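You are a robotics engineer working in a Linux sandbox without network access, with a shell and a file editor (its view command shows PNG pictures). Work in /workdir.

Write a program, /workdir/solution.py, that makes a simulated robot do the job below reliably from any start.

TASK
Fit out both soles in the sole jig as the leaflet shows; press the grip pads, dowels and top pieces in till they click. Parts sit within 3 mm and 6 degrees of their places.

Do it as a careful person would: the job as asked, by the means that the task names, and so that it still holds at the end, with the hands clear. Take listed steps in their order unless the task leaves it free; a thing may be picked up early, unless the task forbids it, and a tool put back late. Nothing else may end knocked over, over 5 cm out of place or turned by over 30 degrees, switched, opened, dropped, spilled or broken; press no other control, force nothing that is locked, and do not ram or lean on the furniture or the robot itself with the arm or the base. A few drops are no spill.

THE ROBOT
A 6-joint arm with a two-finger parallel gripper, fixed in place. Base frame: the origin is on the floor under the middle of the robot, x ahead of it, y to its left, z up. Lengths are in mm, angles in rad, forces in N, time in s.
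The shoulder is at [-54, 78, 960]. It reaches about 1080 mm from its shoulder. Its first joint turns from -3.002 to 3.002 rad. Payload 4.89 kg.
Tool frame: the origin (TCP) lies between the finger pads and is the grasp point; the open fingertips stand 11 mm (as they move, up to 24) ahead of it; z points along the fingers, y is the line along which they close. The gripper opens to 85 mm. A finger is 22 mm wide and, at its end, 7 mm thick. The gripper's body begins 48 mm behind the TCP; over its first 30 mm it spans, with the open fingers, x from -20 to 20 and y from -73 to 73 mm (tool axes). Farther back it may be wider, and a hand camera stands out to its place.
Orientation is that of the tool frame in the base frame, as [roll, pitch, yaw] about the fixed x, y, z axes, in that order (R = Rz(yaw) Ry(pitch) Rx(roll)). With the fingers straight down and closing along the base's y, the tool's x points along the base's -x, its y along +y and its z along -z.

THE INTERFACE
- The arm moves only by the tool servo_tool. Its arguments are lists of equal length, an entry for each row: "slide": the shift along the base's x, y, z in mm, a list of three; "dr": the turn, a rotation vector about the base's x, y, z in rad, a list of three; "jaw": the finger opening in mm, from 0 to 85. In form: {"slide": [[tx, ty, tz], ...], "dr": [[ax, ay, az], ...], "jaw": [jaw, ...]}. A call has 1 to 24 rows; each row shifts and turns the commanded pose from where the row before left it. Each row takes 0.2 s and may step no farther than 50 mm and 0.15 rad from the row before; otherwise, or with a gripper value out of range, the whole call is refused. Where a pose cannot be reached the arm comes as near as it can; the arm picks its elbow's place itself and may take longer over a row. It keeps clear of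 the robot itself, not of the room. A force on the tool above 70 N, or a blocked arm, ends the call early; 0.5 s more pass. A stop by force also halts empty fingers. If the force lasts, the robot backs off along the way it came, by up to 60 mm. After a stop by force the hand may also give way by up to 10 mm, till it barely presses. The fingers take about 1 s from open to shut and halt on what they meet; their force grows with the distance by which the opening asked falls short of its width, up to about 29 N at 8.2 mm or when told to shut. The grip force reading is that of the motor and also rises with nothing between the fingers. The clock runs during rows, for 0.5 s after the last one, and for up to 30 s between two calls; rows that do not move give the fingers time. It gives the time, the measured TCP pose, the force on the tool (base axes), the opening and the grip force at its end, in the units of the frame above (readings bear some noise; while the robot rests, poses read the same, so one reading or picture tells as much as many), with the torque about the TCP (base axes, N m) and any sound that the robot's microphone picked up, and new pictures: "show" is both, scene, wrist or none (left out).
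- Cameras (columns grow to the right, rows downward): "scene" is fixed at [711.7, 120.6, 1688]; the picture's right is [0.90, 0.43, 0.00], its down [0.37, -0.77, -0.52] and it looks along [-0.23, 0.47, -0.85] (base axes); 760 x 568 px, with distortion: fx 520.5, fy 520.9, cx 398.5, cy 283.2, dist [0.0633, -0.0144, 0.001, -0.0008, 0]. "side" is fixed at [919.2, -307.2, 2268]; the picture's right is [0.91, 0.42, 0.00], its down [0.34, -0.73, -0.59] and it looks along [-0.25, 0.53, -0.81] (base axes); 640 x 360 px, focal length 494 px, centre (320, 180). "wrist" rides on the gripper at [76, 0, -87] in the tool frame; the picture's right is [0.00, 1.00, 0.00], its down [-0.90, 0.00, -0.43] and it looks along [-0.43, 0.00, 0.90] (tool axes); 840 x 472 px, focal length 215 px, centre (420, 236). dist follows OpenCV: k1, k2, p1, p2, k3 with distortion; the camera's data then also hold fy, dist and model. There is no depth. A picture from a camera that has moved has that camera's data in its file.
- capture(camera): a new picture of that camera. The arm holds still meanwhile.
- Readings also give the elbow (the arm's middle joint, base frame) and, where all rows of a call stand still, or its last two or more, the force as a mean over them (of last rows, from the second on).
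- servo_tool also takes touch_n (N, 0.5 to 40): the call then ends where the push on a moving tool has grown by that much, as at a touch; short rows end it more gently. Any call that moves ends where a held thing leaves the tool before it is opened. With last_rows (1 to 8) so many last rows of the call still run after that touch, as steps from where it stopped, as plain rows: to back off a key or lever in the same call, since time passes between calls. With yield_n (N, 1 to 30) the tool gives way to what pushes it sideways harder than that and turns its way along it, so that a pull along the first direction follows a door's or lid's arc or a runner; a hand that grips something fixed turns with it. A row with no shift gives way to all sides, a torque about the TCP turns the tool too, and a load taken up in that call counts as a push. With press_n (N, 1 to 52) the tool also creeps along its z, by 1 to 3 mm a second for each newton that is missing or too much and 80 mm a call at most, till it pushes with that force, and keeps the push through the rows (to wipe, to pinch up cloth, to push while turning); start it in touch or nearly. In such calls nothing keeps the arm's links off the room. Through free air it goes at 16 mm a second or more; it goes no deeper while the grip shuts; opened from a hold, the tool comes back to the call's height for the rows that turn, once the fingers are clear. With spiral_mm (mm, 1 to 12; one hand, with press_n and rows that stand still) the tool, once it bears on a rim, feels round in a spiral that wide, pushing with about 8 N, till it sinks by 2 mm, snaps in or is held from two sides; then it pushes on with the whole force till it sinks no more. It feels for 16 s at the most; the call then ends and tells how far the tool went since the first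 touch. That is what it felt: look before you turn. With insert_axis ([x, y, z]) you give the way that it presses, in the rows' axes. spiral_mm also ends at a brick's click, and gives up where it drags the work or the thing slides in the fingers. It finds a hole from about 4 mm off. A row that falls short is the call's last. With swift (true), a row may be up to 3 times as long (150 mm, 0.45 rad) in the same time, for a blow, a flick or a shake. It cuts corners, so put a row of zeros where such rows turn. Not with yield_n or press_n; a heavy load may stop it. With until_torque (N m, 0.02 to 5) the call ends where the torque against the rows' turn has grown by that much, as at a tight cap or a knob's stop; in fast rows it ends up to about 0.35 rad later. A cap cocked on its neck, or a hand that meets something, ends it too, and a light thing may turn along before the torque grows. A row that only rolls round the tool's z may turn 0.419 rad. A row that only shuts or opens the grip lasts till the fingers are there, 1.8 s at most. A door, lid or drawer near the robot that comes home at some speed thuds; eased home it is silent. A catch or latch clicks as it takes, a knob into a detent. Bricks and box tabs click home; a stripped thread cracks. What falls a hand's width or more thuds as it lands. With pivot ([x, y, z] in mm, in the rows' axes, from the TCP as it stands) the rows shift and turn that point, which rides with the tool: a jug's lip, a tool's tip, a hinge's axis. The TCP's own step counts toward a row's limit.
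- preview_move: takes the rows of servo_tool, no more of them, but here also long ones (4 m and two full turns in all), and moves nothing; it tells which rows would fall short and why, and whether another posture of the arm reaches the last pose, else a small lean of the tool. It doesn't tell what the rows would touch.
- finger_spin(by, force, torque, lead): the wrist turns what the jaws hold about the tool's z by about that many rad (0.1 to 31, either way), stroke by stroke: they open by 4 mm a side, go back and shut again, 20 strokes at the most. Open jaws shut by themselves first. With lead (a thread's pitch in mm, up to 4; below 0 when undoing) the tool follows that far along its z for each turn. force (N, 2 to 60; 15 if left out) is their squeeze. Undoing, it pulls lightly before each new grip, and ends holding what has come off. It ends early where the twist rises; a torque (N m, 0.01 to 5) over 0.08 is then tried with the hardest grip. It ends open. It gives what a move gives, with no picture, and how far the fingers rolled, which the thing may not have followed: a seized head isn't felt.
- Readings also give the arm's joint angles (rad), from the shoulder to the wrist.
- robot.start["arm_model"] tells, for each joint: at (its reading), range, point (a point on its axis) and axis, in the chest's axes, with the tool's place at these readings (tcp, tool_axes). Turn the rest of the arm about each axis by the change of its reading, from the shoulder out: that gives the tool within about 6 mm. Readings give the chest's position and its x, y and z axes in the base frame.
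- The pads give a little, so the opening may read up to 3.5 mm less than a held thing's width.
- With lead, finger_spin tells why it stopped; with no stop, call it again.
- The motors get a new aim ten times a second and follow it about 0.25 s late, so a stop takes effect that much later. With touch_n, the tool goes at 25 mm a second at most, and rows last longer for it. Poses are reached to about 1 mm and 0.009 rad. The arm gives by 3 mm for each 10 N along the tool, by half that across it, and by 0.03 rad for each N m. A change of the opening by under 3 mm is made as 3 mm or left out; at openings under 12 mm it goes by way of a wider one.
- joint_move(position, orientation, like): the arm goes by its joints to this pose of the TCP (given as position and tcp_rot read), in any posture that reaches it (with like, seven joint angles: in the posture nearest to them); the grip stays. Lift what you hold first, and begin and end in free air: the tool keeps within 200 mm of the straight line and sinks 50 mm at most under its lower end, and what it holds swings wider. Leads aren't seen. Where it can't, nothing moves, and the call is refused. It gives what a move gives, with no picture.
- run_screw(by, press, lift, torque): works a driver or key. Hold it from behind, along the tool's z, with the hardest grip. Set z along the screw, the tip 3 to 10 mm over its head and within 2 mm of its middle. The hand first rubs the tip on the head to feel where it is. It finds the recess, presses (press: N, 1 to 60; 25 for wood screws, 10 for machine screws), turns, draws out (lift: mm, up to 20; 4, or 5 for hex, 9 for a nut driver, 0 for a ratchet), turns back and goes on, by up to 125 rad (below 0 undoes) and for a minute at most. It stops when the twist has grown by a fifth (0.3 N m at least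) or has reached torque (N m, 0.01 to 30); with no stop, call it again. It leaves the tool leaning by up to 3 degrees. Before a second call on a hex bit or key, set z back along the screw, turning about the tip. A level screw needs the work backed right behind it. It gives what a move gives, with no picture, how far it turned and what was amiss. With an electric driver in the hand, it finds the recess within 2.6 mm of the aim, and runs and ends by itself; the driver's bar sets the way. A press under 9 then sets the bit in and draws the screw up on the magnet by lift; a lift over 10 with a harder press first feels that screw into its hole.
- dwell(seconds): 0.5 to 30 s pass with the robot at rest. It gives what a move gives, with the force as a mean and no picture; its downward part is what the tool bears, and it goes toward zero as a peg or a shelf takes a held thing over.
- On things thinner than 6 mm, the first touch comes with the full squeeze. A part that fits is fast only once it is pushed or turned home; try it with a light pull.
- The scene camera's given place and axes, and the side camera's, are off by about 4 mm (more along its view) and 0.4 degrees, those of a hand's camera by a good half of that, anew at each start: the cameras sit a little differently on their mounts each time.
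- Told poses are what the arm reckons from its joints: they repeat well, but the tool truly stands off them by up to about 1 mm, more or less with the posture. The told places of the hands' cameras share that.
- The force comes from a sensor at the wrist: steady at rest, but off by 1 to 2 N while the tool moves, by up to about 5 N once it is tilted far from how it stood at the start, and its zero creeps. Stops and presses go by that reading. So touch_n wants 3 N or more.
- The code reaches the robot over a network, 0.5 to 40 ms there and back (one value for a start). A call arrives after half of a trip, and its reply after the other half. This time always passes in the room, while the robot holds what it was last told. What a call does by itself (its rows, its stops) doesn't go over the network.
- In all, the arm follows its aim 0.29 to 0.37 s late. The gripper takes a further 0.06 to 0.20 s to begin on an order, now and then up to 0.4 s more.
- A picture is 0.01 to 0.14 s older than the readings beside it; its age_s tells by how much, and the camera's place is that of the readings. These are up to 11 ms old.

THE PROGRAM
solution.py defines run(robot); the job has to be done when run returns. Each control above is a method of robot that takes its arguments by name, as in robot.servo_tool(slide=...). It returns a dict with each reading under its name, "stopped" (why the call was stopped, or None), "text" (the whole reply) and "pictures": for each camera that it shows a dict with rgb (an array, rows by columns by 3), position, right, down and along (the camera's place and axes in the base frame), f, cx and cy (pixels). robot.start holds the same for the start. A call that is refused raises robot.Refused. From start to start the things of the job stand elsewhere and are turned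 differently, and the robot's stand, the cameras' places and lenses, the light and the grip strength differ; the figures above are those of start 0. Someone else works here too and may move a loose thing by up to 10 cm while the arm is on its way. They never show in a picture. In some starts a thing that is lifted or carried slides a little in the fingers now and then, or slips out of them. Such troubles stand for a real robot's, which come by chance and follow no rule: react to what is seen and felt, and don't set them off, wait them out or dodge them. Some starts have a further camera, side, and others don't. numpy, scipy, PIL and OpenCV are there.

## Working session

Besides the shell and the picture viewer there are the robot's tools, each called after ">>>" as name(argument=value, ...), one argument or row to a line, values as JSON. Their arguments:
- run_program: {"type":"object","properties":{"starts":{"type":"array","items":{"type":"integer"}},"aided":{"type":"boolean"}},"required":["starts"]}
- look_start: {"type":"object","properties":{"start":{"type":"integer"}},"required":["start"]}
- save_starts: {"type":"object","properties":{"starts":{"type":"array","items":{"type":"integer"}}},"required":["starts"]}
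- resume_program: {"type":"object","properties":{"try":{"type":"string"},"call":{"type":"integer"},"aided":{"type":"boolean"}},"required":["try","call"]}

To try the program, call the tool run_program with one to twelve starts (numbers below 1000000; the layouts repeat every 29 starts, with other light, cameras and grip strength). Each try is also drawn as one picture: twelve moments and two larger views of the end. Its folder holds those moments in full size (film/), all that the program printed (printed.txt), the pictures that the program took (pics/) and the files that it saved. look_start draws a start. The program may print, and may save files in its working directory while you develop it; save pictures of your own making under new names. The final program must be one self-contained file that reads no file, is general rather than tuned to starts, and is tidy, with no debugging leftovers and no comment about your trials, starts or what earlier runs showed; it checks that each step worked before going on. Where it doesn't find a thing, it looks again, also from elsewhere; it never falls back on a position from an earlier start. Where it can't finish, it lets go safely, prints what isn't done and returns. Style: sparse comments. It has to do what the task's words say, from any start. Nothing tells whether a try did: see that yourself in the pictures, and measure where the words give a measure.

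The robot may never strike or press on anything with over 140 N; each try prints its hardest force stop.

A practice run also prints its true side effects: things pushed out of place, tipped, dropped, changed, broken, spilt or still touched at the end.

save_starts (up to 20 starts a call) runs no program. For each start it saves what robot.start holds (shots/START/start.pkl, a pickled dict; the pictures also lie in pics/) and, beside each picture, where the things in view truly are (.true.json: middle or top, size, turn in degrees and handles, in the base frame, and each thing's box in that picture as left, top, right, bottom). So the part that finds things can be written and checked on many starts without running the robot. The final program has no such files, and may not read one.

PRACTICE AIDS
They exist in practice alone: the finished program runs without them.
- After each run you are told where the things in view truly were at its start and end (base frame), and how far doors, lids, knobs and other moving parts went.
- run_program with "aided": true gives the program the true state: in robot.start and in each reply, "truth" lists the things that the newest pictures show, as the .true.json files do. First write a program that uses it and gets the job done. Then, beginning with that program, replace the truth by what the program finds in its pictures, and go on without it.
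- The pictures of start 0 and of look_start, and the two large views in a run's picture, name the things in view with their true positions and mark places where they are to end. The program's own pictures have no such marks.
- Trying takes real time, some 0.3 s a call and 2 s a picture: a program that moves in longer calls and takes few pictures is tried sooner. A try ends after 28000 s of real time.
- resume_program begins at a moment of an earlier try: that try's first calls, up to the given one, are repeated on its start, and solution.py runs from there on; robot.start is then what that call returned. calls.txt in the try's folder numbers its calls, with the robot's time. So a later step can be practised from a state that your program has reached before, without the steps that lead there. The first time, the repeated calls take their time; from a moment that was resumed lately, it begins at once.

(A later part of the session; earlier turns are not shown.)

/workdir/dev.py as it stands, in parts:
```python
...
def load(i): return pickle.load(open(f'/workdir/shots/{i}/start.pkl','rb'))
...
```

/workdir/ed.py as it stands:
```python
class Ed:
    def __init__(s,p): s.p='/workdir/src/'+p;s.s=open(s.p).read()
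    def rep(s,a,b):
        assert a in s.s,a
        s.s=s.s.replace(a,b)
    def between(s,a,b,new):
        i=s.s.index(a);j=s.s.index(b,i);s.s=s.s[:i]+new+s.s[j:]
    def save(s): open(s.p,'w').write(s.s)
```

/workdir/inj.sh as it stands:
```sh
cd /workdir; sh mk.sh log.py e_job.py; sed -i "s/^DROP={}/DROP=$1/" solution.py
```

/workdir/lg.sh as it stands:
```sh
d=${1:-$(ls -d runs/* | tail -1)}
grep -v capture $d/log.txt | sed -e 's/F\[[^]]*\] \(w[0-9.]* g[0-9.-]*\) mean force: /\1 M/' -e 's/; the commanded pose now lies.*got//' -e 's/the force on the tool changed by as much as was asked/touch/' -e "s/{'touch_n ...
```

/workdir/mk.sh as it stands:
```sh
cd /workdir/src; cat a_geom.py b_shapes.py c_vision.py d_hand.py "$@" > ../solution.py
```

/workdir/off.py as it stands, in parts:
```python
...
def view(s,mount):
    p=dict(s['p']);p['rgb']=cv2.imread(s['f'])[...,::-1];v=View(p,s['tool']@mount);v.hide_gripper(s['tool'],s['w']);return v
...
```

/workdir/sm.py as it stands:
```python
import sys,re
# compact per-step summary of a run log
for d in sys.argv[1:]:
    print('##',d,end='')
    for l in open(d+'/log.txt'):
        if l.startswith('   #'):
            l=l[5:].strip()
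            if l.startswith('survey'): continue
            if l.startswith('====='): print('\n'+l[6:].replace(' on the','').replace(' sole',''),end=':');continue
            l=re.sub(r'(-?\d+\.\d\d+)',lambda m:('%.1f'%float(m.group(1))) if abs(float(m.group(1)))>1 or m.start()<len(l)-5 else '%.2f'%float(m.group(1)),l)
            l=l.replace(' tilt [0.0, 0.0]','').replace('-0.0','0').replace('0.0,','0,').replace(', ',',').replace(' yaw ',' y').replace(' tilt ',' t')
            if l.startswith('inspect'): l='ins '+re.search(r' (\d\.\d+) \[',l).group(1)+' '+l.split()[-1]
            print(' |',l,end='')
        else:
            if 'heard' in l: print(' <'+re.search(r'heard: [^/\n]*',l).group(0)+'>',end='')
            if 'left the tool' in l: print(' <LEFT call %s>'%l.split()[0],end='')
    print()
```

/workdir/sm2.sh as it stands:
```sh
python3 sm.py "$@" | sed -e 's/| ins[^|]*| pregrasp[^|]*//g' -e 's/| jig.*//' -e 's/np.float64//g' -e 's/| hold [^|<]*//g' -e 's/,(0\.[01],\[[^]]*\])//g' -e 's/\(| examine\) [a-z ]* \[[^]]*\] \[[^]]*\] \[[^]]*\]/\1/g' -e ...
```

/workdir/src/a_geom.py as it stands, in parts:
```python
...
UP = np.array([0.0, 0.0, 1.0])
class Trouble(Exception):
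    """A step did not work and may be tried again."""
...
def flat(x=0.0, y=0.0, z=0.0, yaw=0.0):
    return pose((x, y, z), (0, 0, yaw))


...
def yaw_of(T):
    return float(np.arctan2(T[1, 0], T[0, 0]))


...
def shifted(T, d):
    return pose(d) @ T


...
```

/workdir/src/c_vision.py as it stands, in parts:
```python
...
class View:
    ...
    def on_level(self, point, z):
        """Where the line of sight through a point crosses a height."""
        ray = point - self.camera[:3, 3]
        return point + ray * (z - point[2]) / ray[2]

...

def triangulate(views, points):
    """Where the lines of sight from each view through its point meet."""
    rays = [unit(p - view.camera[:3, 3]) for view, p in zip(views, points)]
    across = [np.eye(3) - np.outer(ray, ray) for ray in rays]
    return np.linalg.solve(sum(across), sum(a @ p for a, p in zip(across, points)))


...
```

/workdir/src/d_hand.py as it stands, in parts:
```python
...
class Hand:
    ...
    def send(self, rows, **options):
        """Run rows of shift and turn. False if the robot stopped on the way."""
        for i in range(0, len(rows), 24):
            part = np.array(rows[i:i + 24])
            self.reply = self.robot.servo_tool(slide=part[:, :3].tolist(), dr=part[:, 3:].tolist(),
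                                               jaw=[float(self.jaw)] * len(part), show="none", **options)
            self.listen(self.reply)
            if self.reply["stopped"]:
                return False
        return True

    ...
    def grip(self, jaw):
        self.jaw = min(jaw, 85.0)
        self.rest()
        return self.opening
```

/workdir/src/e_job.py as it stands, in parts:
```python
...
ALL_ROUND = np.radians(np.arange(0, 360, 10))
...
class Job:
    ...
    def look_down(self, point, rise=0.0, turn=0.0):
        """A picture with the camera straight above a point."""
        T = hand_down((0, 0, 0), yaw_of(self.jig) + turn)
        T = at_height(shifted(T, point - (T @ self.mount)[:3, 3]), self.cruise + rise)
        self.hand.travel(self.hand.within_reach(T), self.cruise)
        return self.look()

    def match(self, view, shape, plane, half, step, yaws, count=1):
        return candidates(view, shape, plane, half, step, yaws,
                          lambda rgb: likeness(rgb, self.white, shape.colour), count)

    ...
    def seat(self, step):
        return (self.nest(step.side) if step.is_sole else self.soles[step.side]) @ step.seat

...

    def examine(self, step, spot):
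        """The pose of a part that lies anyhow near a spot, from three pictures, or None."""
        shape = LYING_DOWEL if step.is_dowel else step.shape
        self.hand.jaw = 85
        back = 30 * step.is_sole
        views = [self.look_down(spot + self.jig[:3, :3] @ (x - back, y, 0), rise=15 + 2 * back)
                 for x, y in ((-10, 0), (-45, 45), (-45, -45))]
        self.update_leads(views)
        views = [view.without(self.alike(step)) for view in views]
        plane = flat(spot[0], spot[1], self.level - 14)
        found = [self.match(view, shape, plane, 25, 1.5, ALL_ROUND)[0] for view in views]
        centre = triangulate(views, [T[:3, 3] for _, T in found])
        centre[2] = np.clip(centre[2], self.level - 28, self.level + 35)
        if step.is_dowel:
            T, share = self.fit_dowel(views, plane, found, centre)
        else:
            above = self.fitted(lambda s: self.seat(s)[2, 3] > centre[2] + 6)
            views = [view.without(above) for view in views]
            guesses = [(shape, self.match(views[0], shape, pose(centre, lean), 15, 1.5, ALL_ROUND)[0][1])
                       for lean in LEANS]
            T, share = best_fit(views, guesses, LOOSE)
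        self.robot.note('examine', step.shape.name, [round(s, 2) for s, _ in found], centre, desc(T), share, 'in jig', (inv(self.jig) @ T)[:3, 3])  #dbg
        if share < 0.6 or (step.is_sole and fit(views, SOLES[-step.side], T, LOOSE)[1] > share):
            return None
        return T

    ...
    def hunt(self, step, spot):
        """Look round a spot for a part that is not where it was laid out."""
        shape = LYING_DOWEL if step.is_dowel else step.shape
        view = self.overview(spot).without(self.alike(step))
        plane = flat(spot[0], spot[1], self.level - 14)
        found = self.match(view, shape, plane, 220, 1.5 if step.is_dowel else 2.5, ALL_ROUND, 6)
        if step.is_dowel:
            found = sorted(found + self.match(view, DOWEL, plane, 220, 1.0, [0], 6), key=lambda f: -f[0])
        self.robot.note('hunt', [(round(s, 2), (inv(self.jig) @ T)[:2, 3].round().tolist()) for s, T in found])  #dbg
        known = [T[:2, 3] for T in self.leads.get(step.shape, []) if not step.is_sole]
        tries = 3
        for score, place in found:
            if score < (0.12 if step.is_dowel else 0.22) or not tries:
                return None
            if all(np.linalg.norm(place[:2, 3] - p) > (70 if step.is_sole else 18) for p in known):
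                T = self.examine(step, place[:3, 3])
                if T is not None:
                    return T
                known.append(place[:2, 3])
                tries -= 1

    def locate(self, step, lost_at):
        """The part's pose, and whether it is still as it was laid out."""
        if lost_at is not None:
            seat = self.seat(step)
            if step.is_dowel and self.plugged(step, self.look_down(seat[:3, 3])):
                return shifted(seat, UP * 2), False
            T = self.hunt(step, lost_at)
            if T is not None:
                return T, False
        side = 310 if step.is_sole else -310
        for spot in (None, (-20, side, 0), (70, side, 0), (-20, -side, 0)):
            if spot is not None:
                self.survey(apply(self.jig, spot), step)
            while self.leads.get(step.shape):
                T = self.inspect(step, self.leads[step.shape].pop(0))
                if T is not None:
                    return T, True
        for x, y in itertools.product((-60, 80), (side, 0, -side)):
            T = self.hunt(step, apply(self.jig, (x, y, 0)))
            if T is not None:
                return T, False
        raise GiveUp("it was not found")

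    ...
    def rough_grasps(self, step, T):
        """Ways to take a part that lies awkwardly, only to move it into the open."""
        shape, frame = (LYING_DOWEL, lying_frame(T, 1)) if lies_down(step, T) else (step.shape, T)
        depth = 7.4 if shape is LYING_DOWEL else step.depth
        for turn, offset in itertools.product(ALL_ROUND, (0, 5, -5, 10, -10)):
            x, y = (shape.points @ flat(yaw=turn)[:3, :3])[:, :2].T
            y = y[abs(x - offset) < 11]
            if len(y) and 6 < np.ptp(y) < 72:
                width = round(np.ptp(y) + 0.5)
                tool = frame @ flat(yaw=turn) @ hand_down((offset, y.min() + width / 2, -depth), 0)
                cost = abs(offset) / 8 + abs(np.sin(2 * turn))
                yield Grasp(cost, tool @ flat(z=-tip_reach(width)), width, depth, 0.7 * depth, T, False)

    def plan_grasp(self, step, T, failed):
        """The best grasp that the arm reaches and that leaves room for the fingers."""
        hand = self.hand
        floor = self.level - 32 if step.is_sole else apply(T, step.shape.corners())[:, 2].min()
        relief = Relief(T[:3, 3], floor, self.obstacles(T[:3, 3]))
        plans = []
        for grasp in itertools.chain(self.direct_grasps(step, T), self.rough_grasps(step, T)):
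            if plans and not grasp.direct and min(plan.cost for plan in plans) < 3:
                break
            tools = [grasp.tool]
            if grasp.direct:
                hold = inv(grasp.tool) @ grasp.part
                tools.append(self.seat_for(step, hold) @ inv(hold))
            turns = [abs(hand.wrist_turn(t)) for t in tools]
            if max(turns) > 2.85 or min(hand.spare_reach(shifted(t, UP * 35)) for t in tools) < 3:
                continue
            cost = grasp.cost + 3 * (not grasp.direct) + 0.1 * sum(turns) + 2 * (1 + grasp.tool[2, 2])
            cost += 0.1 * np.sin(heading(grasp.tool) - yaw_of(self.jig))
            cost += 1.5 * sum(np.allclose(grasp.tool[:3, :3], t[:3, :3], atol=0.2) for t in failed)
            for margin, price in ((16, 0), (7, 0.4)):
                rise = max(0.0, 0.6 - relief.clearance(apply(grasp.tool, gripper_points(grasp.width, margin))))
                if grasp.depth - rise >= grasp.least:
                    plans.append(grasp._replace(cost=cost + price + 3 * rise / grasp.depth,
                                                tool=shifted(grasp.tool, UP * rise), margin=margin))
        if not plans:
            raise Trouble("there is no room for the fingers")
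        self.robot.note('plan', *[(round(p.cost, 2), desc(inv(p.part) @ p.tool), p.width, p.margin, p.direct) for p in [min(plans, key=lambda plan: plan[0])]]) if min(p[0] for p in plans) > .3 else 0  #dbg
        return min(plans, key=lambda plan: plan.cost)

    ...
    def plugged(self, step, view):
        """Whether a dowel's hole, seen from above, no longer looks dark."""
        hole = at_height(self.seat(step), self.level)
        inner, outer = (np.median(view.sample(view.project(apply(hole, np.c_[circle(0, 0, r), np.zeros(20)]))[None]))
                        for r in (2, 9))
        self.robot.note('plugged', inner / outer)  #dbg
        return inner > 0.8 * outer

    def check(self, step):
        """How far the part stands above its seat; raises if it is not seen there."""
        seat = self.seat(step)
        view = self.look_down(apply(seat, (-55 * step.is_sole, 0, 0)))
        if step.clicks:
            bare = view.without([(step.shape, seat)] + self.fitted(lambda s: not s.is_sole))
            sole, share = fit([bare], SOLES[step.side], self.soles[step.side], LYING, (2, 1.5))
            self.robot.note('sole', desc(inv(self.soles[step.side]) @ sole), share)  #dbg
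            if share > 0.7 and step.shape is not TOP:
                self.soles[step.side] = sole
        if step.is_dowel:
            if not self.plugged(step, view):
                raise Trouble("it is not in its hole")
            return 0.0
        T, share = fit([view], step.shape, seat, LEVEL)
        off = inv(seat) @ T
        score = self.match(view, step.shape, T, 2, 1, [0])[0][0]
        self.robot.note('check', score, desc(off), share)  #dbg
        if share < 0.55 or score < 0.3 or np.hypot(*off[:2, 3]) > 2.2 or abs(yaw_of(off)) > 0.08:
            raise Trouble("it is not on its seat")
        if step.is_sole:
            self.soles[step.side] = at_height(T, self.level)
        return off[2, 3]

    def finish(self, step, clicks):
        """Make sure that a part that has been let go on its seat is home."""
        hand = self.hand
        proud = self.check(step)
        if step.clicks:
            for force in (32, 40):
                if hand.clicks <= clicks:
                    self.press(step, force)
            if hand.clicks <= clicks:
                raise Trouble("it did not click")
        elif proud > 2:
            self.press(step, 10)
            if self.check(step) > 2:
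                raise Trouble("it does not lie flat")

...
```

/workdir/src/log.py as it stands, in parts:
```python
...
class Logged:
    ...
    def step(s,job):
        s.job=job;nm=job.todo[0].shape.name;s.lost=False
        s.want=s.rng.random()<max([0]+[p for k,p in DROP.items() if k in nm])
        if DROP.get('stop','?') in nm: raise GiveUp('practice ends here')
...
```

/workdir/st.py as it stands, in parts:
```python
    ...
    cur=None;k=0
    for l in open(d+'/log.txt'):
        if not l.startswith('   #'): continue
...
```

>>> run_program(
  starts=[13,14,15,16],
  aided=true,
)

```text
start 13: the program ran to its end; ended at 151 s after 102 calls; force stops 0; side effects: none; picture: runs/021_start13/film.png
truly, at the start (base frame, mm): left sole middle [225.0, 901.0, 767.0], turned 47.0 degrees; dark heel lift middle [588.0, 411.0, 763.0], turned 45.0 degrees; pale heel lift middle [465.0, 419.0, 763.0], turned 45.0 degrees; tan heel lift middle [647.0, 469.0, 763.0], turned 45.0 degrees; right sole middle [139.0, 982.0, 767.0], turned 47.0 degrees; dark heel lift middle [582.0, 534.0, 763.0], turned 45.0 degrees; pale heel lift middle [653.0, 346.0, 763.0], turned 45.0 degrees; tan heel lift middle [530.0, 353.0, 763.0], turned 45.0 degrees; heel dowel middle [685.0, 404.0, 763.0], turned -45.0 degrees; heel dowel middle [712.0, 430.0, 763.0], turned -45.0 degrees; rubber top piece middle [595.0, 288.0, 764.0], turned 45.0 degrees; grip pad middle [664.0, 571.0, 760.0], turned -45.0 degrees; heel dowel middle [711.0, 376.0, 763.0], turned -45.0 degrees; heel dowel middle [738.0, 403.0, 763.0], turned -45.0 degrees; rubber top piece middle [524.0, 477.0, 764.0], turned 45.0 degrees; grip pad middle [749.0, 485.0, 760.0], turned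 -45.0 degrees
truly, at the end (base frame, mm): left sole middle [361.0, 745.0, 767.0], turned 46.0 degrees; dark heel lift middle [588.0, 411.0, 763.0], turned 45.0 degrees; pale heel lift middle [465.0, 419.0, 763.0], turned 45.0 degrees; tan heel lift middle [647.0, 469.0, 763.0], turned 45.0 degrees; right sole middle [455.0, 651.0, 767.0], turned 45.0 degrees; dark heel lift middle [582.0, 534.0, 763.0], turned 45.0 degrees; pale heel lift middle [653.0, 346.0, 763.0], turned 45.0 degrees; tan heel lift middle [530.0, 353.0, 763.0], turned 45.0 degrees; heel dowel middle [685.0, 404.0, 763.0], turned -45.0 degrees; heel dowel middle [712.0, 430.0, 763.0], turned -45.0 degrees; rubber top piece middle [595.0, 288.0, 764.0], turned 45.0 degrees; grip pad middle [399.0, 785.0, 772.0], turned 46.0 degrees; heel dowel middle [711.0, 376.0, 763.0], turned -45.0 degrees; heel dowel middle [738.0, 403.0, 763.0], turned -45.0 degrees; rubber top piece middle [524.0, 477.0, 764.0], turned 45.0 degrees; grip pad middle [569.0, 626.0, 746.0], turned 23.0 degrees
grip pad on the right sole: a move was stopped; trying again
Stopped: 87.0 is not a number from 0 to 85. Not done: grip pad on the right sole; dowel on the left sole; dowel on the left sole; dowel on the right sole; dowel on the right sole; dark lift on the left sole; dark lift on the right sole; pale lift on the left sole; pale lift on the right sole; tan lift on the left sole; tan lift on the right sole; top piece on the left sole; top piece on the right sole

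start 14: the program ran to its end; ended at 163 s after 123 calls; force stops 0; side effects: none; picture: runs/021_start14/film.png
truly, at the start (base frame, mm): left sole middle [234.0, 850.0, 767.0], turned 60.0 degrees; dark heel lift middle [623.0, 418.0, 763.0], turned 46.0 degrees; pale heel lift middle [500.0, 422.0, 763.0], turned 46.0 degrees; tan heel lift middle [680.0, 477.0, 763.0], turned 46.0 degrees; right sole middle [132.0, 910.0, 767.0], turned 60.0 degrees; dark heel lift middle [613.0, 541.0, 763.0], turned 46.0 degrees; pale heel lift middle [690.0, 355.0, 763.0], turned 46.0 degrees; tan heel lift middle [567.0, 359.0, 763.0], turned 46.0 degrees; heel dowel middle [720.0, 413.0, 763.0], turned -44.0 degrees; heel dowel middle [746.0, 441.0, 763.0], turned -44.0 degrees; rubber top piece middle [633.0, 295.0, 764.0], turned 46.0 degrees; grip pad middle [694.0, 580.0, 760.0], turned -44.0 degrees; heel dowel middle [747.0, 387.0, 763.0], turned -44.0 degrees; heel dowel middle [773.0, 415.0, 763.0], turned -44.0 degrees; rubber top piece middle [557.0, 481.0, 764.0], turned 46.0 degrees; grip pad middle [781.0, 497.0, 760.0], turned -44.0 degrees
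truly, at the end (base frame, mm): left sole middle [396.0, 710.0, 767.0], turned 45.0 degrees; dark heel lift middle [623.0, 418.0, 763.0], turned 46.0 degrees; pale heel lift middle [500.0, 422.0, 763.0], turned 46.0 degrees; tan heel lift middle [680.0, 477.0, 763.0], turned 46.0 degrees; right sole middle [490.0, 616.0, 767.0], turned 45.0 degrees; dark heel lift middle [613.0, 541.0, 763.0], turned 46.0 degrees; pale heel lift middle [690.0, 355.0, 763.0], turned 46.0 degrees; tan heel lift middle [567.0, 359.0, 763.0], turned 46.0 degrees; heel dowel middle [720.0, 413.0, 763.0], turned -44.0 degrees; heel dowel middle [746.0, 441.0, 763.0], turned -44.0 degrees; rubber top piece middle [633.0, 295.0, 764.0], turned 46.0 degrees; grip pad middle [582.0, 619.0, 754.0], turned 36.0 degrees; heel dowel middle [747.0, 387.0, 763.0], turned -44.0 degrees; heel dowel middle [773.0, 415.0, 763.0], turned -44.0 degrees; rubber top piece middle [557.0, 481.0, 764.0], turned 46.0 degrees; grip pad middle [435.0, 750.0, 772.0], turned 45.0 degrees
grip pad on the right sole: a move was stopped; trying again
grip pad on the right sole: there is no room for the fingers; trying again
grip pad on the right sole: there is no room for the fingers; trying again
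grip pad on the right sole: there is no room for the fingers; trying again
Stopped: 87.0 is not a number from 0 to 85. Not done: grip pad on the right sole; dowel on the left sole; dowel on the left sole; dowel on the right sole; dowel on the right sole; dark lift on the left sole; dark lift on the right sole; pale lift on the left sole; pale lift on the right sole; tan lift on the left sole; tan lift on the right sole; top piece on the left sole; top piece on the right sole

start 15: the program ran to its end; ended at 650 s after 449 calls; force stops 0; side effects: none; picture: runs/021_start15/film.png
truly, at the start (base frame, mm): left sole middle [193.0, 753.0, 767.0], turned 34.0 degrees; dark heel lift middle [590.0, 345.0, 763.0], turned 53.0 degrees; pale heel lift middle [467.0, 335.0, 763.0], turned 53.0 degrees; tan heel lift middle [640.0, 410.0, 763.0], turned 53.0 degrees; right sole middle [127.0, 850.0, 767.0], turned 34.0 degrees; dark heel lift middle [566.0, 466.0, 763.0], turned 53.0 degrees; pale heel lift middle [663.0, 289.0, 763.0], turned 53.0 degrees; tan heel lift middle [540.0, 280.0, 763.0], turned 53.0 degrees; heel dowel middle [686.0, 351.0, 763.0], turned -37.0 degrees; heel dowel middle [709.0, 381.0, 763.0], turned -37.0 degrees; rubber top piece middle [613.0, 224.0, 764.0], turned 53.0 degrees; grip pad middle [643.0, 513.0, 760.0], turned -37.0 degrees; heel dowel middle [716.0, 328.0, 763.0], turned -37.0 degrees; heel dowel middle [739.0, 358.0, 763.0], turned -37.0 degrees; rubber top piece middle [517.0, 401.0, 764.0], turned 53.0 degrees; grip pad middle [738.0, 441.0, 760.0], turned -37.0 degrees
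truly, at the end (base frame, mm): left sole middle [361.0, 673.0, 767.0], turned 45.0 degrees; dark heel lift middle [389.0, 517.0, 775.0], turned 45.0 degrees; pale heel lift middle [298.0, 608.0, 781.0], turned 45.0 degrees; tan heel lift middle [389.0, 516.0, 787.0], turned 45.0 degrees; right sole middle [454.0, 580.0, 767.0], turned 45.0 degrees; dark heel lift middle [298.0, 609.0, 775.0], turned 45.0 degrees; pale heel lift middle [389.0, 517.0, 781.0], turned 45.0 degrees; tan heel lift middle [298.0, 609.0, 787.0], turned 45.0 degrees; heel dowel middle [307.0, 618.0, 779.0], turned -37.0 degrees; rubber top piece middle [390.0, 516.0, 795.0], turned 44.0 degrees; grip pad middle [494.0, 619.0, 772.0], turned 46.0 degrees; heel dowel middle [288.0, 599.0, 780.0], turned -37.0 degrees; heel dowel middle [380.0, 507.0, 779.0], turned -37.0 degrees; rubber top piece middle [298.0, 609.0, 795.0], turned 45.0 degrees; grip pad middle [400.0, 713.0, 772.0], turned 44.0 degrees; heel parts board middle [616.0, 379.0, 750.0], turned -37.0 degrees
right sole: a move was stopped; trying again
dark lift on the left sole: a move was stopped; trying again
dark lift on the right sole: a move was stopped; trying again
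pale lift on the left sole: a move was stopped; trying again
pale lift on the right sole: a move was stopped; trying again
tan lift on the left sole: a move was stopped; trying again
top piece on the right sole: a move was stopped; trying again

start 16: the program ran to its end; ended at 839 s after 657 calls; force stops 0; side effects: none; picture: runs/021_start16/film.png
truly, at the start (base frame, mm): left sole middle [194.0, 781.0, 767.0], turned 64.0 degrees; dark heel lift middle [573.0, 341.0, 763.0], turned 50.0 degrees; pale heel lift middle [450.0, 337.0, 763.0], turned 50.0 degrees; tan heel lift middle [625.0, 405.0, 763.0], turned 50.0 degrees; right sole middle [88.0, 833.0, 767.0], turned 64.0 degrees; dark heel lift middle [554.0, 463.0, 763.0], turned 50.0 degrees; pale heel lift middle [644.0, 283.0, 763.0], turned 50.0 degrees; tan heel lift middle [521.0, 278.0, 763.0], turned 50.0 degrees; heel dowel middle [669.0, 344.0, 763.0], turned -40.0 degrees; heel dowel middle [693.0, 373.0, 763.0], turned -40.0 degrees; rubber top piece middle [592.0, 220.0, 764.0], turned 50.0 degrees; grip pad middle [632.0, 508.0, 760.0], turned -40.0 degrees; heel dowel middle [698.0, 319.0, 763.0], turned -40.0 degrees; heel dowel middle [723.0, 349.0, 763.0], turned -40.0 degrees; rubber top piece middle [502.0, 400.0, 764.0], turned 50.0 degrees; grip pad middle [725.0, 431.0, 760.0], turned -40.0 degrees
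truly, at the end (base frame, mm): left sole middle [361.0, 674.0, 767.0], turned 45.0 degrees; dark heel lift middle [389.0, 517.0, 775.0], turned 44.0 degrees; pale heel lift middle [298.0, 609.0, 781.0], turned 46.0 degrees; tan heel lift middle [298.0, 609.0, 787.0], turned 46.0 degrees; right sole middle [454.0, 580.0, 767.0], turned 45.0 degrees; dark heel lift middle [298.0, 609.0, 775.0], turned 45.0 degrees; pale heel lift middle [390.0, 517.0, 781.0], turned 45.0 degrees; tan heel lift middle [298.0, 608.0, 793.0], turned 45.0 degrees; heel dowel middle [307.0, 618.0, 779.0], turned -37.0 degrees; heel dowel middle [399.0, 527.0, 779.0], turned -38.0 degrees; rubber top piece middle [592.0, 220.0, 764.0], turned 50.0 degrees; grip pad middle [494.0, 619.0, 772.0], turned 46.0 degrees; heel dowel middle [289.0, 599.0, 779.0], turned -38.0 degrees; heel dowel middle [380.0, 508.0, 779.0], turned -38.0 degrees; rubber top piece middle [502.0, 400.0, 764.0], turned 50.0 degrees; grip pad middle [399.0, 714.0, 772.0], turned 46.0 degrees
left sole: a move was stopped; trying again
right sole: a move was stopped; trying again
dark lift on the left sole: a move was stopped; trying again
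dark lift on the right sole: a move was stopped; trying again
pale lift on the left sole: a move was stopped; trying again
tan lift on the left sole: a move was stopped; trying again
tan lift on the left sole: it does not lie flat; trying again
tan lift on the left sole: it does not lie flat; trying again
tan lift on the left sole: it does not lie flat; trying again
tan lift on the left sole: it does not lie flat; trying again
tan lift on the left sole: it does not lie flat; trying again
tan lift on the left sole: it does not lie flat; trying again
tan lift on the left sole: it does not lie flat; trying again
tan lift on the left sole: it does not lie flat; trying again
tan lift on the left sole: it does not lie flat; trying again
Stopped: it would not go in. Not done: tan lift on the left sole; tan lift on the right sole; top piece on the left sole; top piece on the right sole
```

```bash
cd /workdir; sh sm2.sh runs/021_start13 runs/021_start14 | grep '!!' | cut -c1-900;  sh sm2.sh runs/021_start15 | grep -e '!!' -e dowel | cut -c1-900; sh sm2.sh runs/021_start16 | grep '!!' | cut -c1-1300
```

```text
grip pad right: | INJECT 9 15 | !! a move was stopped | hunt [(0.8,[62,-162]),(0.2,[50,70])] | examine y22.3 t[-5.3,12.7] 1 in jig [ 63.9 -163.3 -10.2] TRUE [64,-165,-17] t15 | plan ((5.2),'[6.6,-7.7,10.3] y120',71,16,False)
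grip pad right: | INJECT 9 14 | !! a move was stopped | hunt [(0.3,[67,-131]),(0.2,[74,85])] | examine y35.7 t[14.5,-21.2] 1 in jig [ 67 -131.5 -2.9] TRUE [68,-129,-8] t29 | !! there is no room for the fingers | hunt [(0.7,[69,-130]),(0.2,[78,80])] | examine y35.9 t[13,-20.2] 1 in jig [ 67.1 -131.2 -3] TRUE [68,-129,-8] t29 | !! there is no room for the fingers | hunt [(0.7,[67,-129]),(0.2,[79,82])] | examine y35.6 t[15.9,-21.9] 1 in jig [ 67.1 -132.1 -2.8] TRUE [68,-129,-8] t29 | !! there is no room for the fingers | hunt [(0.7,[66,-129]),(0.2,[78,82])] | examine y34.9 t[17.1,-21.5] 1 in jig [ 67 -131.8 -1.1] TRUE [68,-129,-8] t29 | plan ((6),'[-6.2,8.5,11.3] y120',71,16,False)
right: | ins 0 0.15 | INJECT 3 13 | !! a move was stopped | hunt [(0.6,[-32,273]),(0.4,[-80,278]),(0.4,[56,248]),(0.3,[12,257]),(0.3,[-126,282]),(0.2,[97,278])] | examine y37.1 t[-0.2,0] 1 in jig [-29 264.7 9.2] TRUE [-28,265,5] t0 | held [0,0.2,0] y0.2 0.83 | loose [-0.1,0.1,0.9] y0.1 t[-0.1,0.2] 0.98 | err [0.4,0,11.1] | err [0.4,-0.1,0.1] | check 0.8 [0.6,-0.3,-0.4] y0.2 1
dowel left: | held [-0.2,0.1,0] y0 1 | loose [-0.4,0.1,0] y0 t[-0.5,0] 1 | err [-0.4,-0.1,9.5] | err [-0.3,0,5.6] <heard: snap> | err [1.6,0.1,-2.8] | plugged 1.3 TRUE [-77,66,17] t3
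dowel left: | held [0.2,0.2,0] y0 1 | loose [0.1,0.2,0] y0 t[-0.5,0] 1 | err [0.1,0.1,10.2] | err [0.2,0,5.5] <heard: snap> | err [1.9,-0.1,-3.7] | plugged 1.1 TRUE [-103,66,17] t4
dowel right: | held [-0.1,0.5,0] y0 1 | loose [-0.2,0.5,0] y0 t[-0.2,0] 1 | err [0.2,-0.2,10.2] | err [0.2,0.5,5.9] <heard: snap> | err [1.9,0.3,-3.1] | plugged 1 TRUE [-76,-65,17] t3
dowel right: | held [-0.2,0.2,0] y0 1 | loose [-0.4,0.2,0] y0 t[-0.6,0] 1 | err [-0.2,0.1,9.5] | err [-0.4,0.1,5.8] <heard: snap> | err [1.5,0.2,-3] | plugged 1.3 TRUE [-103,-65,17] t2
dark lift left: | INJECT 8 10 | !! a move was stopped | hunt [(0.6,[-126,10])] | examine y89.4 t[8.5,-8.8] 0.9 in jig [-126.1 10.1 -1.7] TRUE [-124,11,-5] t13 | held [-1,1,0] y0.6 0.86 | loose [-0.6,0.9,-0.6] y0.8 t[0.1,-0.9] 0.94 | err [0.2,0.4,25] | err [0.2,-0.2,0.3] | check 0.7 [0.9,-0.2,-0.4] y-0.4 0.81
dark lift right: <LEFT call 245> | !! a move was stopped | hunt [(0.6,[-84,-160])] | examine y65.8 t[5,-6.3] 0.9 in jig [ -80.6 -162.9 -12.7] TRUE [-80,-162,-15] t8 | plan ((1),'[0,0,12.6] y90',63,16,True) | held [-0.1,0,0] y0.8 0.95 | loose [0,0.2,0.2] y0.2 t[0.9,-0.2] 0.98 | err [0.4,0.1,24.9] | err [0.7,0.1,-0.2] | check 0.7 [-0.4,-0.3,-0.4] y-0.8 0.81
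pale lift left: | INJECT 2 11 | !! a move was stopped | hunt [(0.7,[-156,-166])] | examine y53.4 t[0,0.7] 1 in jig [-153.3 -169.3 -15.8] TRUE [-152,-169,-19] t0 | plan ((1),'[0,0,12.6] y90',63,16,True) | held [-0.2,0.5,0] y-0.1 0.97 | loose [-0.2,0.4,-0.1] y-0.1 t[-0.1,0.2] 0.97 | err [0.2,-0.2,19.4] | err [0.5,-0.3,-0.1] | check 0.8 [-0.1,-0.8,-0.6] y0.4 0.94
pale lift right: | INJECT 9 11 | !! a move was stopped | hunt [(0.4,[-102,-142])] | examine y46.7 t[10.1,-9.6] 1 in jig [-100.8 -142.2 -9.5] TRUE [-99,-141,-13] t14 | plan ((1.1),'[0,0,12.6] y90',63,16,True) | held [0.4,0.4,0] y1.1 0.71 | loose [0.4,0.4,0.2] y0.7 t[-0.2,2.4] 0.95 | err [0.1,-0.1,19.6] | err [0.2,0.3,0.2] | check 0.7 [-0.6,-0.6,-0.5] y0.1 0.95
tan lift left: | INJECT 3 13 | !! a move was stopped | hunt [(0.8,[-129,-244]),(0.4,[12,-318]),(0.2,[-16,71]),(0.2,[-5,-60]),(0.2,[101,-71])] | examine y54.5 t[-6.9,-8.4] 1 in jig [-133.2 -238.9 9.7] TRUE [-131,-239,7] t11 | plan ((0.6),'[4.1,0,15.2] y-180 t[5.7,0]',56,16,True) | held [-0.7,0.4,-0.1] y0.1 0.94 | loose [0,0.4,-1] y0.2 t[-0.3,-0.6] 0.94 | err [-0.4,-0.1,12.8] | err [-0.2,0.1,0.9] | check 0.9 [0.4,-0.7,-0.4] y-0.1 0.97
top piece right: <LEFT call 419> | !! a move was stopped | hunt [(0.7,[-94,-368]),(0.3,[-81,15]),(0.3,[-311,-229]),(0.2,[-122,35])] | examine y61 t[7.6,-11.8] 1 in jig [ -97.5 -368.8 0.2] TRUE [-96,-368,-3] t14 | plan ((1.1),'[0,0.1,10.9] y90',62,16,True) | held [0.2,-1.3,0] y1.9 0.92 | loose [1,-0.6,0.7] y-0.1 t[2,0.1] 1 | err [-0.3,0.2,6.8] | err [-0.1,-0.1,-0.1] <heard: snap > | err [0.2,-0.3,-1.8] | check 0.8 [-0.1,0.7,-0.4] y-1.9 0.98
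left: | ins 0.7 0.65 | INJECT 3 8 | !! a move was stopped | hunt [(0.7,[-24,184]),(0.4,[-69,171]),(0.4,[66,221]),(0.4,[16,210]),(0.3,[-113,159]),(0.3,[-30,376])] | examine y60 t[18.9,-9.3] 0.9 in jig [-23.7 181 2.4] TRUE [-25,184,-2] t21 | plan ((1.2),'[-32,1,7.2] y-180 t[5.7,0]',54,7,True) | held [-0.2,0.2,0] y0.1 0.96 | loose [-0.2,0.1,-0.2] y0.1 t[0.1,-0.2] 0.98 | err [0.1,0.3,11.2] | err [0.3,0.1,-0.1] | check 0.9 [0.2,0.1,-0.2] y0 0.98
right: | INJECT 3 13 <heard: thud> | !! a move was stopped | hunt [(0.6,[-68,296]),(0.4,[-113,284]),(0.4,[16,328]),(0.3,[-30,321]),(0.3,[-155,266]),(0.3,[59,310])] | examine y62.5 t[0.1,0.2] 1 in jig [-65.7 294.4 10.2] TRUE [-65,294,5] t0 | held [0.2,0.5,-0.1] y-0.2 0.97 | loose [0.2,0.6,-0.6] y-0.1 t[0.1,0.2] 0.99 | err [-0.4,-0.2,11.3] | err [-0.4,0.1,0.4] | check 0.8 [-0.6,0.2,-0.1] y0.1 0.98
dark lift left: | INJECT 9 10 | !! a move was stopped | hunt [(0.7,[-87,63]),(0.2,[-61,96])] | examine y44.3 t[-1.4,-0.4] 1 in jig [-91.4 64.3 15.4] TRUE [-91,64,13] t0 | check 0.7 [-0.1,-0.2,-0.4] y-0.6 0.84
dark lift right: | INJECT 9 9 | !! a move was stopped | hunt [(0.7,[-85,-65])] | examine y44.1 t[-0.7,-0.7] 1 in jig [-91 -64.7 15.1 ] TRUE [-91,-65,13] t0 | check 0.7 [-0.1,0.4,-0.7] y-0.5 0.88
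pale lift left: | INJECT 8 10 | !! a move was stopped | hunt [(0.4,[-87,9])] | examine y52.1 t[21.3,-23.7] 1 in jig [-90.9 10.1 6.1] TRUE [-90,12,3] t33 | plan ((1.3),'[0,0,12.6] y90',63,16,True) | held [0,-0.8,0] y0.5 0.8 | loose [0.2,-0.7,0.1] y-0.2 t[1.4,1.5] 0.91 | err [-0.3,0.3,19.2] | err [-0.1,0,0.7] | check 0.9 [-0.3,0.1,0.3] y0.7 0.92
tan lift left: | INJECT 11 12 | !! a move was stopped | hunt [(0.6,[-83,63]),(0.2,[5,63]),(0.2,[-14,-69]),(0.2,[99,65]),(0.2,[-41,63])] | examine y-175.6 t[25.2,-16.9] 0.6 in jig [-90.9 59 -4] TRUE [-91,65,25] t0 | ins 0.8 0.97 | plan ((1),'[0,0,12.6] y90',63,16,True) | pregrasp [0.2,-0.1,0] y-0.1 1 | held [0.2,-0.2,0] y-0.1 0.85 | loose [0.2,-0.2,-0.1] y0 t[-0.4,0.7] 0.95 | err [-0.3,-0.4,13.1] | err [-0.1,-0.5,5.9] | held [0,0,0] y-0.1 0.97 | loose [0,0.1,0.1] y0 t[-0.1,-0.2] 0.96 | err [0.3,0.3,13.7] | err [-0.2,-0.1,6.1] | err [0,-0.1,6] | held [0,0,0] y0 0.95 | loose [0,0,0.1] y0 t[-0.1,0.3] 0.98 | err [-0.1,-0.1,13.2] | err [0.2,-0.2,5.9] | err [0.3,-0.2,5.9] | held [0,0,0] y-0.1 0.95 | loose [0,0.1,0.2] y-0.1 t[-0.2,0] 0.95 | err [0.1,-0.1,13.2] | err [0.4,-0.3,6.2] | err [0.6,-0.3,6.2] | check 0.8 [0.5,0,5.4] y-0.1 0.98 | pressed 5.8 | check 0.9 [0.2,0,5.3] y-0.1 0.98 | !! it does not lie flat | hunt [(0.6,[-87,64]),(0.2,[95,73]),(0.2,[-46,59]),(0.2,[-9,-70])] | examine y45 t[-0.7,-0.8] 1 in jig [-91.1 64.2 33.6] TRUE [-90,64,25] t0 | check 0.9 [0.5,0.1,5.5] y-0.1 0.99 | pressed 5.9 | check 0.8 [0.3,0.1,5.8] y-0.1 0.99 | !! it does not lie flat | hunt [(0.6,[-86,64]),(0.2,[96,73]),(0.2,[-6,-68]),(0.2,[-45,59])] | examine y44.9 t[-0.8,-0.4] 1 in jig [-91 64.4 33.5] TRUE [-
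```

```bash
cd /workdir; cat > tt.py <<'E'
import pickle,sys,numpy as np
for d in sys.argv[1:]:
    rec=pickle.load(open(d+'/rec.pkl','rb'))[0];last=None
    for n,(name,k,r) in enumerate(rec,1):
        if name=='capture' and r.get('truth'):
            cur=sorted((round(t['centre'][0]/9),t.get('tilt')) for t in r['truth'] if 'dowel' in t['name'] and 776<t['centre'][2]<783)
            cur=[c[1] for c in cur]
            if cur and cur!=last: print(n,cur,end='; ');last=cur
    print()
    print([(t['name'][:9],t.get('tilt')) for t in [r for name,k,r in rec if name=='capture' and r.get('truth')][-1]['truth']])
E
python3 tt.py runs/021_start15 runs/021_start16 | cut -c1-1500; sh lg.sh runs/021_start15 | grep -A14 '===== dowel on the left' | sed -n 1,40p | cut -c1-150 | tail -22;  sh lg.sh runs/021_start15 | grep -B4 -A6 'T26' | sed -n 24,46p | cut -c1-150
```

```text
143 [3]; 162 [4, 2]; 183 [4, 2, 3]; 203 [4, 2, 2, 3]; 216 [1, 2, 2, 3]; 270 [1, 2, 1, 1]; 304 [1, 1, 1, 1]; 317 [1, 1, 0, 1]; 
[('left sole', 0), ('dark heel', 0), ('pale heel', 0), ('tan heel ', 0), ('right sol', 0), ('dark heel', 0), ('pale heel', 0), ('tan heel ', 0), ('heel dowe', 1), ('heel dowe', 1), ('rubber to', 0), ('grip pad', 0), ('heel dowe', 1), ('heel dowe', 0), ('rubber to', 0), ('grip pad', 0)]
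146 [3]; 166 [3, 3]; 186 [3, 3, 3]; 206 [3, 3, 4, 3]; 219 [2, 2, 4, 3]; 243 [2, 2, 3, 3]; 264 [1, 2, 3, 3]; 286 [1, 1, 3, 3]; 345 [0, 0, 3, 3]; 506 [0, 1, 3, 3]; 568 [1, 1, 3, 3]; 624 [0, 1, 3, 3]; 631 [1, 1, 3, 3]; 
[('left sole', 0), ('dark heel', 0), ('pale heel', 0), ('tan heel ', 0), ('right sol', 0), ('dark heel', 0), ('pale heel', 0), ('tan heel ', 0), ('heel dowe', 1), ('heel dowe', 3), ('rubber to', 0), ('grip pad', 0), ('heel dowe', 1), ('heel dowe', 3), ('rubber to', 0), ('grip pad', 0)]
128 t188.1 2r [0.0, 0.0, 0.0] j0.0  -> [685.5, 350.1, 789.8] w8.0 g38.1 M[0.75, 0.14, 0.92]
   # hold [-0.46 -0.07 -0.15]
129 t191.2 12r [-332.0, 221.7, 38.0] j0.0  -> [353.2, 571.0, 827.0] w8.0 g37.8 M[0.41, 1.0, 0.28]
   # held [-0.25, 0.1, 0.0] yaw 0.00 tilt [-0.0, 0.0] 1.0
   # loose [-0.4, 0.08, 0.0] yaw -0.00 tilt [-0.52, 0.0] 1.0
131 t192.8 4r [-45.5, 46.9, -10.2] j0.0  -> [307.2, 617.9, 817.7] F[0.6, 0.2, 0.2] w8.0 g38.1 
--
   # ===== dowel on the left sole
144 t211.6 14r [407.7, -290.2, -0.1] j24.0  -> [770.4, 382.0, 850.2] w24.8 g0.1 M[0.95, 0.41, 0.13]
   # inspect dowel 0.51 [715.22, 326.33, 776.77] yaw 45.02 tilt [0.0, 0.0] 1.0
146 t213.4 5r [-55.2, -55.7, -26.6] j24.0  -> [715.1, 326.8, 823.6] w24.8 g0.2 M[0.94, 0.51, 0.47]
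   # pregrasp [0.03, 0.5, 0.0] yaw 0.00 tilt [0.0, 0.0] 1.0
148 t215.5 7r [0.0, 0.0, -34.0] j24.0 T5} -> [715.1, 326.7, 789.1] F[0.1, 0.7, 0.9] w24.8 g0.0 
149 t216.4 1r [0.0, 0.0, 0.0] j24.0  -> [715.2, 326.7, 789.3] w24.8 g0.1 M[0.24, 0.74, 0.9]
150 t218.1 2r [0.0, 0.0, 0.0] j0.0  -> [715.2, 326.7, 788.7] w8.0 g37.2 M[0.23, 0.67, 0.82]
   # hold [-0.25  0.28  0.95]
151 t221.6 14r [-381.9, 225.9, 54.0] j0.0  -> [333.1, 553.1, 843.0] w8.0 g37.7 M[0.05, 0.78, 0.19]
   # held [0.23, 0.19, 0.0] yaw -0.00 tilt [-0.0, 0.0] 1.0
   # loose [0.07, 0.17, 0.0] yaw -0.00 tilt [-0.5, 0.0] 1.0
153 t223.2 4r [-45.8, 45.2, -27.3] j0.0  -> [287.2, 598.5, 815.9] F[0.9, 1.2, 0.7] w8.0 g38.0 
   # err [0.07, 0.15, 10.2] yaw 0.21 tilt [0.06, 0.13]
154 t225.1 11r [0.0, 0.0, -15.0] j0.0 T5} -> [287.4, 598.5, 810.9] F[0.6, 0.9, 0.5] w8.0 g37.8 stopped in row 7: touch
--
   # err [-0.39, -0.09, 9.5] yaw 0.16 tilt [-0.17, 0.17]
135 t198.0 11r [0.0, 0.0, -15.0] j0.0 T5} -> [307.4, 617.7, 812.1] F[0.5, 1.0, 0.7] w8.0 g38.0 stopped in row 7: touch
136 t198.9 1r [0.0, 0.0, 0.0] j0.0  -> [307.4, 617.7, 812.4] w8.0 g38.1 M[0.42, 0.98, 0.79]
   # err [-0.32, -0.02, 5.6] yaw 0.16 tilt [-0.17, 0.17]
137 t202.2 13r [0.0, 0.0, -18.0] j0.0 T26} -> [308.6, 619.0, 804.0] F[0.5, -1.7, 20.2] w8.0 g37.9 heard: snap
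138 t203.1 1r [0.0, 0.0, 0.0] j0.0  -> [308.6, 619.1, 804.0] w8.0 g37.8 M[0.56, -1.42, 20.13]
   # err [1.63, 0.12, -2.81] yaw 0.16 tilt [-0.63, 0.17]
139 t204.0 1r [0.0, 0.0, 9.1] j0.0  -> [307.8, 618.4, 804.6] F[1.3, 1.6, 2.6] w8.0 g37.8 
140 t205.5 2r [0.0, 0.0, 0.0] j22.0  -> [306.7, 617.6, 803.5] w21.5 g0.1 M[0.35, 1.14, 0.74]
141 t206.4 1r [-0.1, -0.1, 25.0] j22.0  -> [306.4, 617.9, 828.1] F[0.3, 0.2, -0.1] w21.5 g0.1 
142 t208.1 5r [55.4, 55.3, 21.7] j22.0  -> [362.6, 672.6, 849.9] w21.5 g0.1 M[0.9, 1.22, 0.4]
--
   # err [0.07, 0.15, 10.2] yaw 0.21 tilt [0.06, 0.13]
154 t225.1 11r [0.0, 0.0, -15.0] j0.0 T5} -> [287.4, 598.5, 810.9] F[0.6, 0.9, 0.5] w8.0 g37.8 stopped in row 7: touch
155 t226.0 1r [0.0, 0.0, 0.0] j0.0  -> [287.4, 598.5, 811.2] w8.0 g37.9 M[0.47, 0.81, 0.55]
   # err [0.22, 0.01, 5.5] yaw 0.21 tilt [0.06, 0.13]
156 t229.3 13r [0.0, 0.0, -18.0] j0.0 T26} -> [288.6, 599.6, 802.2] F[-0.4, 0.0, 20.3] w8.0 g37.5 heard: snap
157 t230.2 1r [0.0, 0.0, 0.0] j0.0  -> [288.6, 599.5, 802.0] w8.0 g38.1 M[-0.45, 0.02, 20.0]
   # err [1.86, -0.11, -3.7] yaw 0.21 tilt [-0.34, -0.0]
158 t231.1 1r [0.0, 0.0, 9.1] j0.0  -> [288.3, 599.2, 802.6] F[2.7, 4.2, 1.0] w8.0 g37.6 
159 t233.0 2r [0.0, 0.0, 0.0] j22.0  -> [288.3, 599.2, 802.6] w21.5 g0.0 M[0.7, 0.46, 0.3]
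160 t234.0 1r [-0.2, -0.2, 25.0] j22.0  -> [287.3, 598.3, 827.3] F[0.7, 0.5, -0.5] w21.5 g0.1 
```

```bash
cd /workdir; grep -H 'left the tool' runs/*/log.txt | sed -e 's/runs.//' -e 's/\/log.txt//' -e 's/ -> .* w\([0-9.]*\) g.* stopped in/ w\1/' -e 's/: the held.*//' | cut -c1-150; for d in runs/0[01]*; do grep -A12 'left the tool' $d/log.txt 2>/dev/null | grep -o 'in jig.*' | head -3; done
```

```text
009_start0:90 t137.1 4r [84.8, -7.3, -38.1] j0.0  w3.1 row 4
010_start0:277 t408.4 3r [0.0, 0.0, -6.0] j0.0  w33.2 row 3
011_start3:50 t75.4 3r [0.0, 0.0, -6.0] j0.0  w0.0 row 1
012_start2:64 t94.4 15r [-296.8, 193.7, 31.0] j0.0  w16.5 row 5
012_start2:82 t118.4 16r [-271.2, 179.6, 31.3] j0.0  w3.5 row 5
012_start2:306 t418.9 10r [-291.5, 97.8, 42.0] j0.0  w5.5 row 6
014_start6:240 t335.9 12r [-286.0, 238.1, 42.0] j0.0  w10.9 row 5
014_start8:182 t249.8 11r [-292.4, 127.5, 42.0] j0.0  w20.3 row 5
015_start10:101 t149.7 14r [-341.1, 270.2, 31.0] j0.0  w32.9 row 14
015_start10:137 t196.1 14r [-155.0, 96.7, 32.0] j0.0  w28.9 row 13
020_start12:119 t178.0 2r [0.0, 0.0, 0.0] j0.0  w0.0 row 2
021_start15:245 t355.2 9r [-198.9, 170.3, 42.0] j0.0  w7.2 row 8
021_start15:419 t607.1 13r [-222.3, 291.4, 47.0] j0.0  w4.0 row 7
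```

```bash
cd /workdir; python3 - <<'E'
from ed import Ed
e=Ed('d_hand.py')
e.rep('jaw=[float(self.jaw)] * len(part)','jaw=[min(float(self.jaw), 85.0)] * len(part)')
e.rep('self.jaw = min(jaw, 85.0)','self.jaw = jaw')
e.save()
e=Ed('e_job.py')
e.rep('''    def examine(self, step, spot):
        """The pose of a part that lies anyhow near a spot, from three pictures, or None."""
''','''    def examine(self, step, spots):
        """The pose of a part that lies anyhow at one of these spots, from three pictures, or None."""
''')
e.rep('''self.look_down(spot + self.jig[:3, :3] @ (x - back, y, 0)''','''self.look_down(spots[1] + self.jig[:3, :3] @ (x - back, y, 0)''')
e.rep('''        plane = flat(spot[0], spot[1], self.level - 14)
        found = [self.match(view, shape, plane, 25, 1.5, ALL_ROUND)[0] for view in views]
        centre = triangulate''','''        levels = [(flat(*spot), [self.match(view, shape, flat(*spot), 20, 1.5, ALL_ROUND)[0] for view in views])
                  for spot in spots]
        plane, found = max(levels, key=lambda level: agreement(level[1]))
        centre = triangulate''')
e.rep('''                T = self.examine(step, place[:3, 3])
''','''                T = self.examine(step, [view.on_level(place[:3, 3], self.level + z) for z in (-22, -8, 6, 20)])
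''')
e.rep('''            seat = self.seat(step)
            if step.is_dowel and self.plugged(step, self.look_down(seat[:3, 3])):
                return shifted(seat, UP * 2), False
''','''            proud = self.check(step)
            if proud is not None:
                return shifted(self.seat(step), UP * proud), False
''')
e.rep('''        """How far the part stands above its seat; raises if it is not seen there."""''','''        """How far the part stands above its seat; None if it is not seen there."""''')
e.rep('''            if not self.plugged(step, view):
                raise Trouble("it is not in its hole")
            return 0.0
''','''            return 0.0 if self.plugged(step, view) else None
''')
e.rep('''        if share < 0.55 or score < 0.3 or np.hypot(*off[:2, 3]) > 2.2 or abs(yaw_of(off)) > 0.08:
            raise Trouble("it is not on its seat")
''','''        if share < 0.55 or score < 0.3 or np.hypot(*off[:2, 3]) > 2.2 or abs(yaw_of(off)) > 0.08 or off[2, 3] < -3.5:
            return None
''')
e.rep('''        proud = self.check(step)
        if step.clicks:
            for force''','''        proud = self.check(step)
        if proud is None:
            raise Trouble("it is not on its seat")
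        if step.clicks:
            for force''')
e.rep('''            if self.check(step) > 2:
''','''            proud = self.check(step)
            if proud is None or proud > 2:
''')
e.rep('if len(y) and 6 < np.ptp(y) < 72:','if len(y) and 6 < np.ptp(y) < 80.5:')
e.rep('''                width = round(np.ptp(y) + 0.5)
''','''                width = round(np.ptp(y))
''')
e.rep('cost = abs(offset) / 8 + abs(np.sin(2 * turn))','cost = abs(offset) / 8 + 2 * abs(np.sin(2 * turn))')
e.rep('''            for margin, price in ((16, 0), (7, 0.4)):
''','''            for margin, price in ((16, 0), (7, 0.4)):
                margin = min(margin, 85 - grasp.width)
''')
e.save()
e=Ed('c_vision.py')
e.rep('''def triangulate(''','''def agreement(found):
    """How well the (score, pose) matches from several views tell of one thing."""
    return sum(score for score, _ in found) - np.std([T[:2, 3] for _, T in found], axis=0).sum() / 20


def triangulate(''')
e.save()
E
sh inj.sh "{'lift':.35,'pad':.6,'top':.6,'sole':.4,'span':(0,1.1)}"; python3 -c "import solution"
```

```text
(no output)
```

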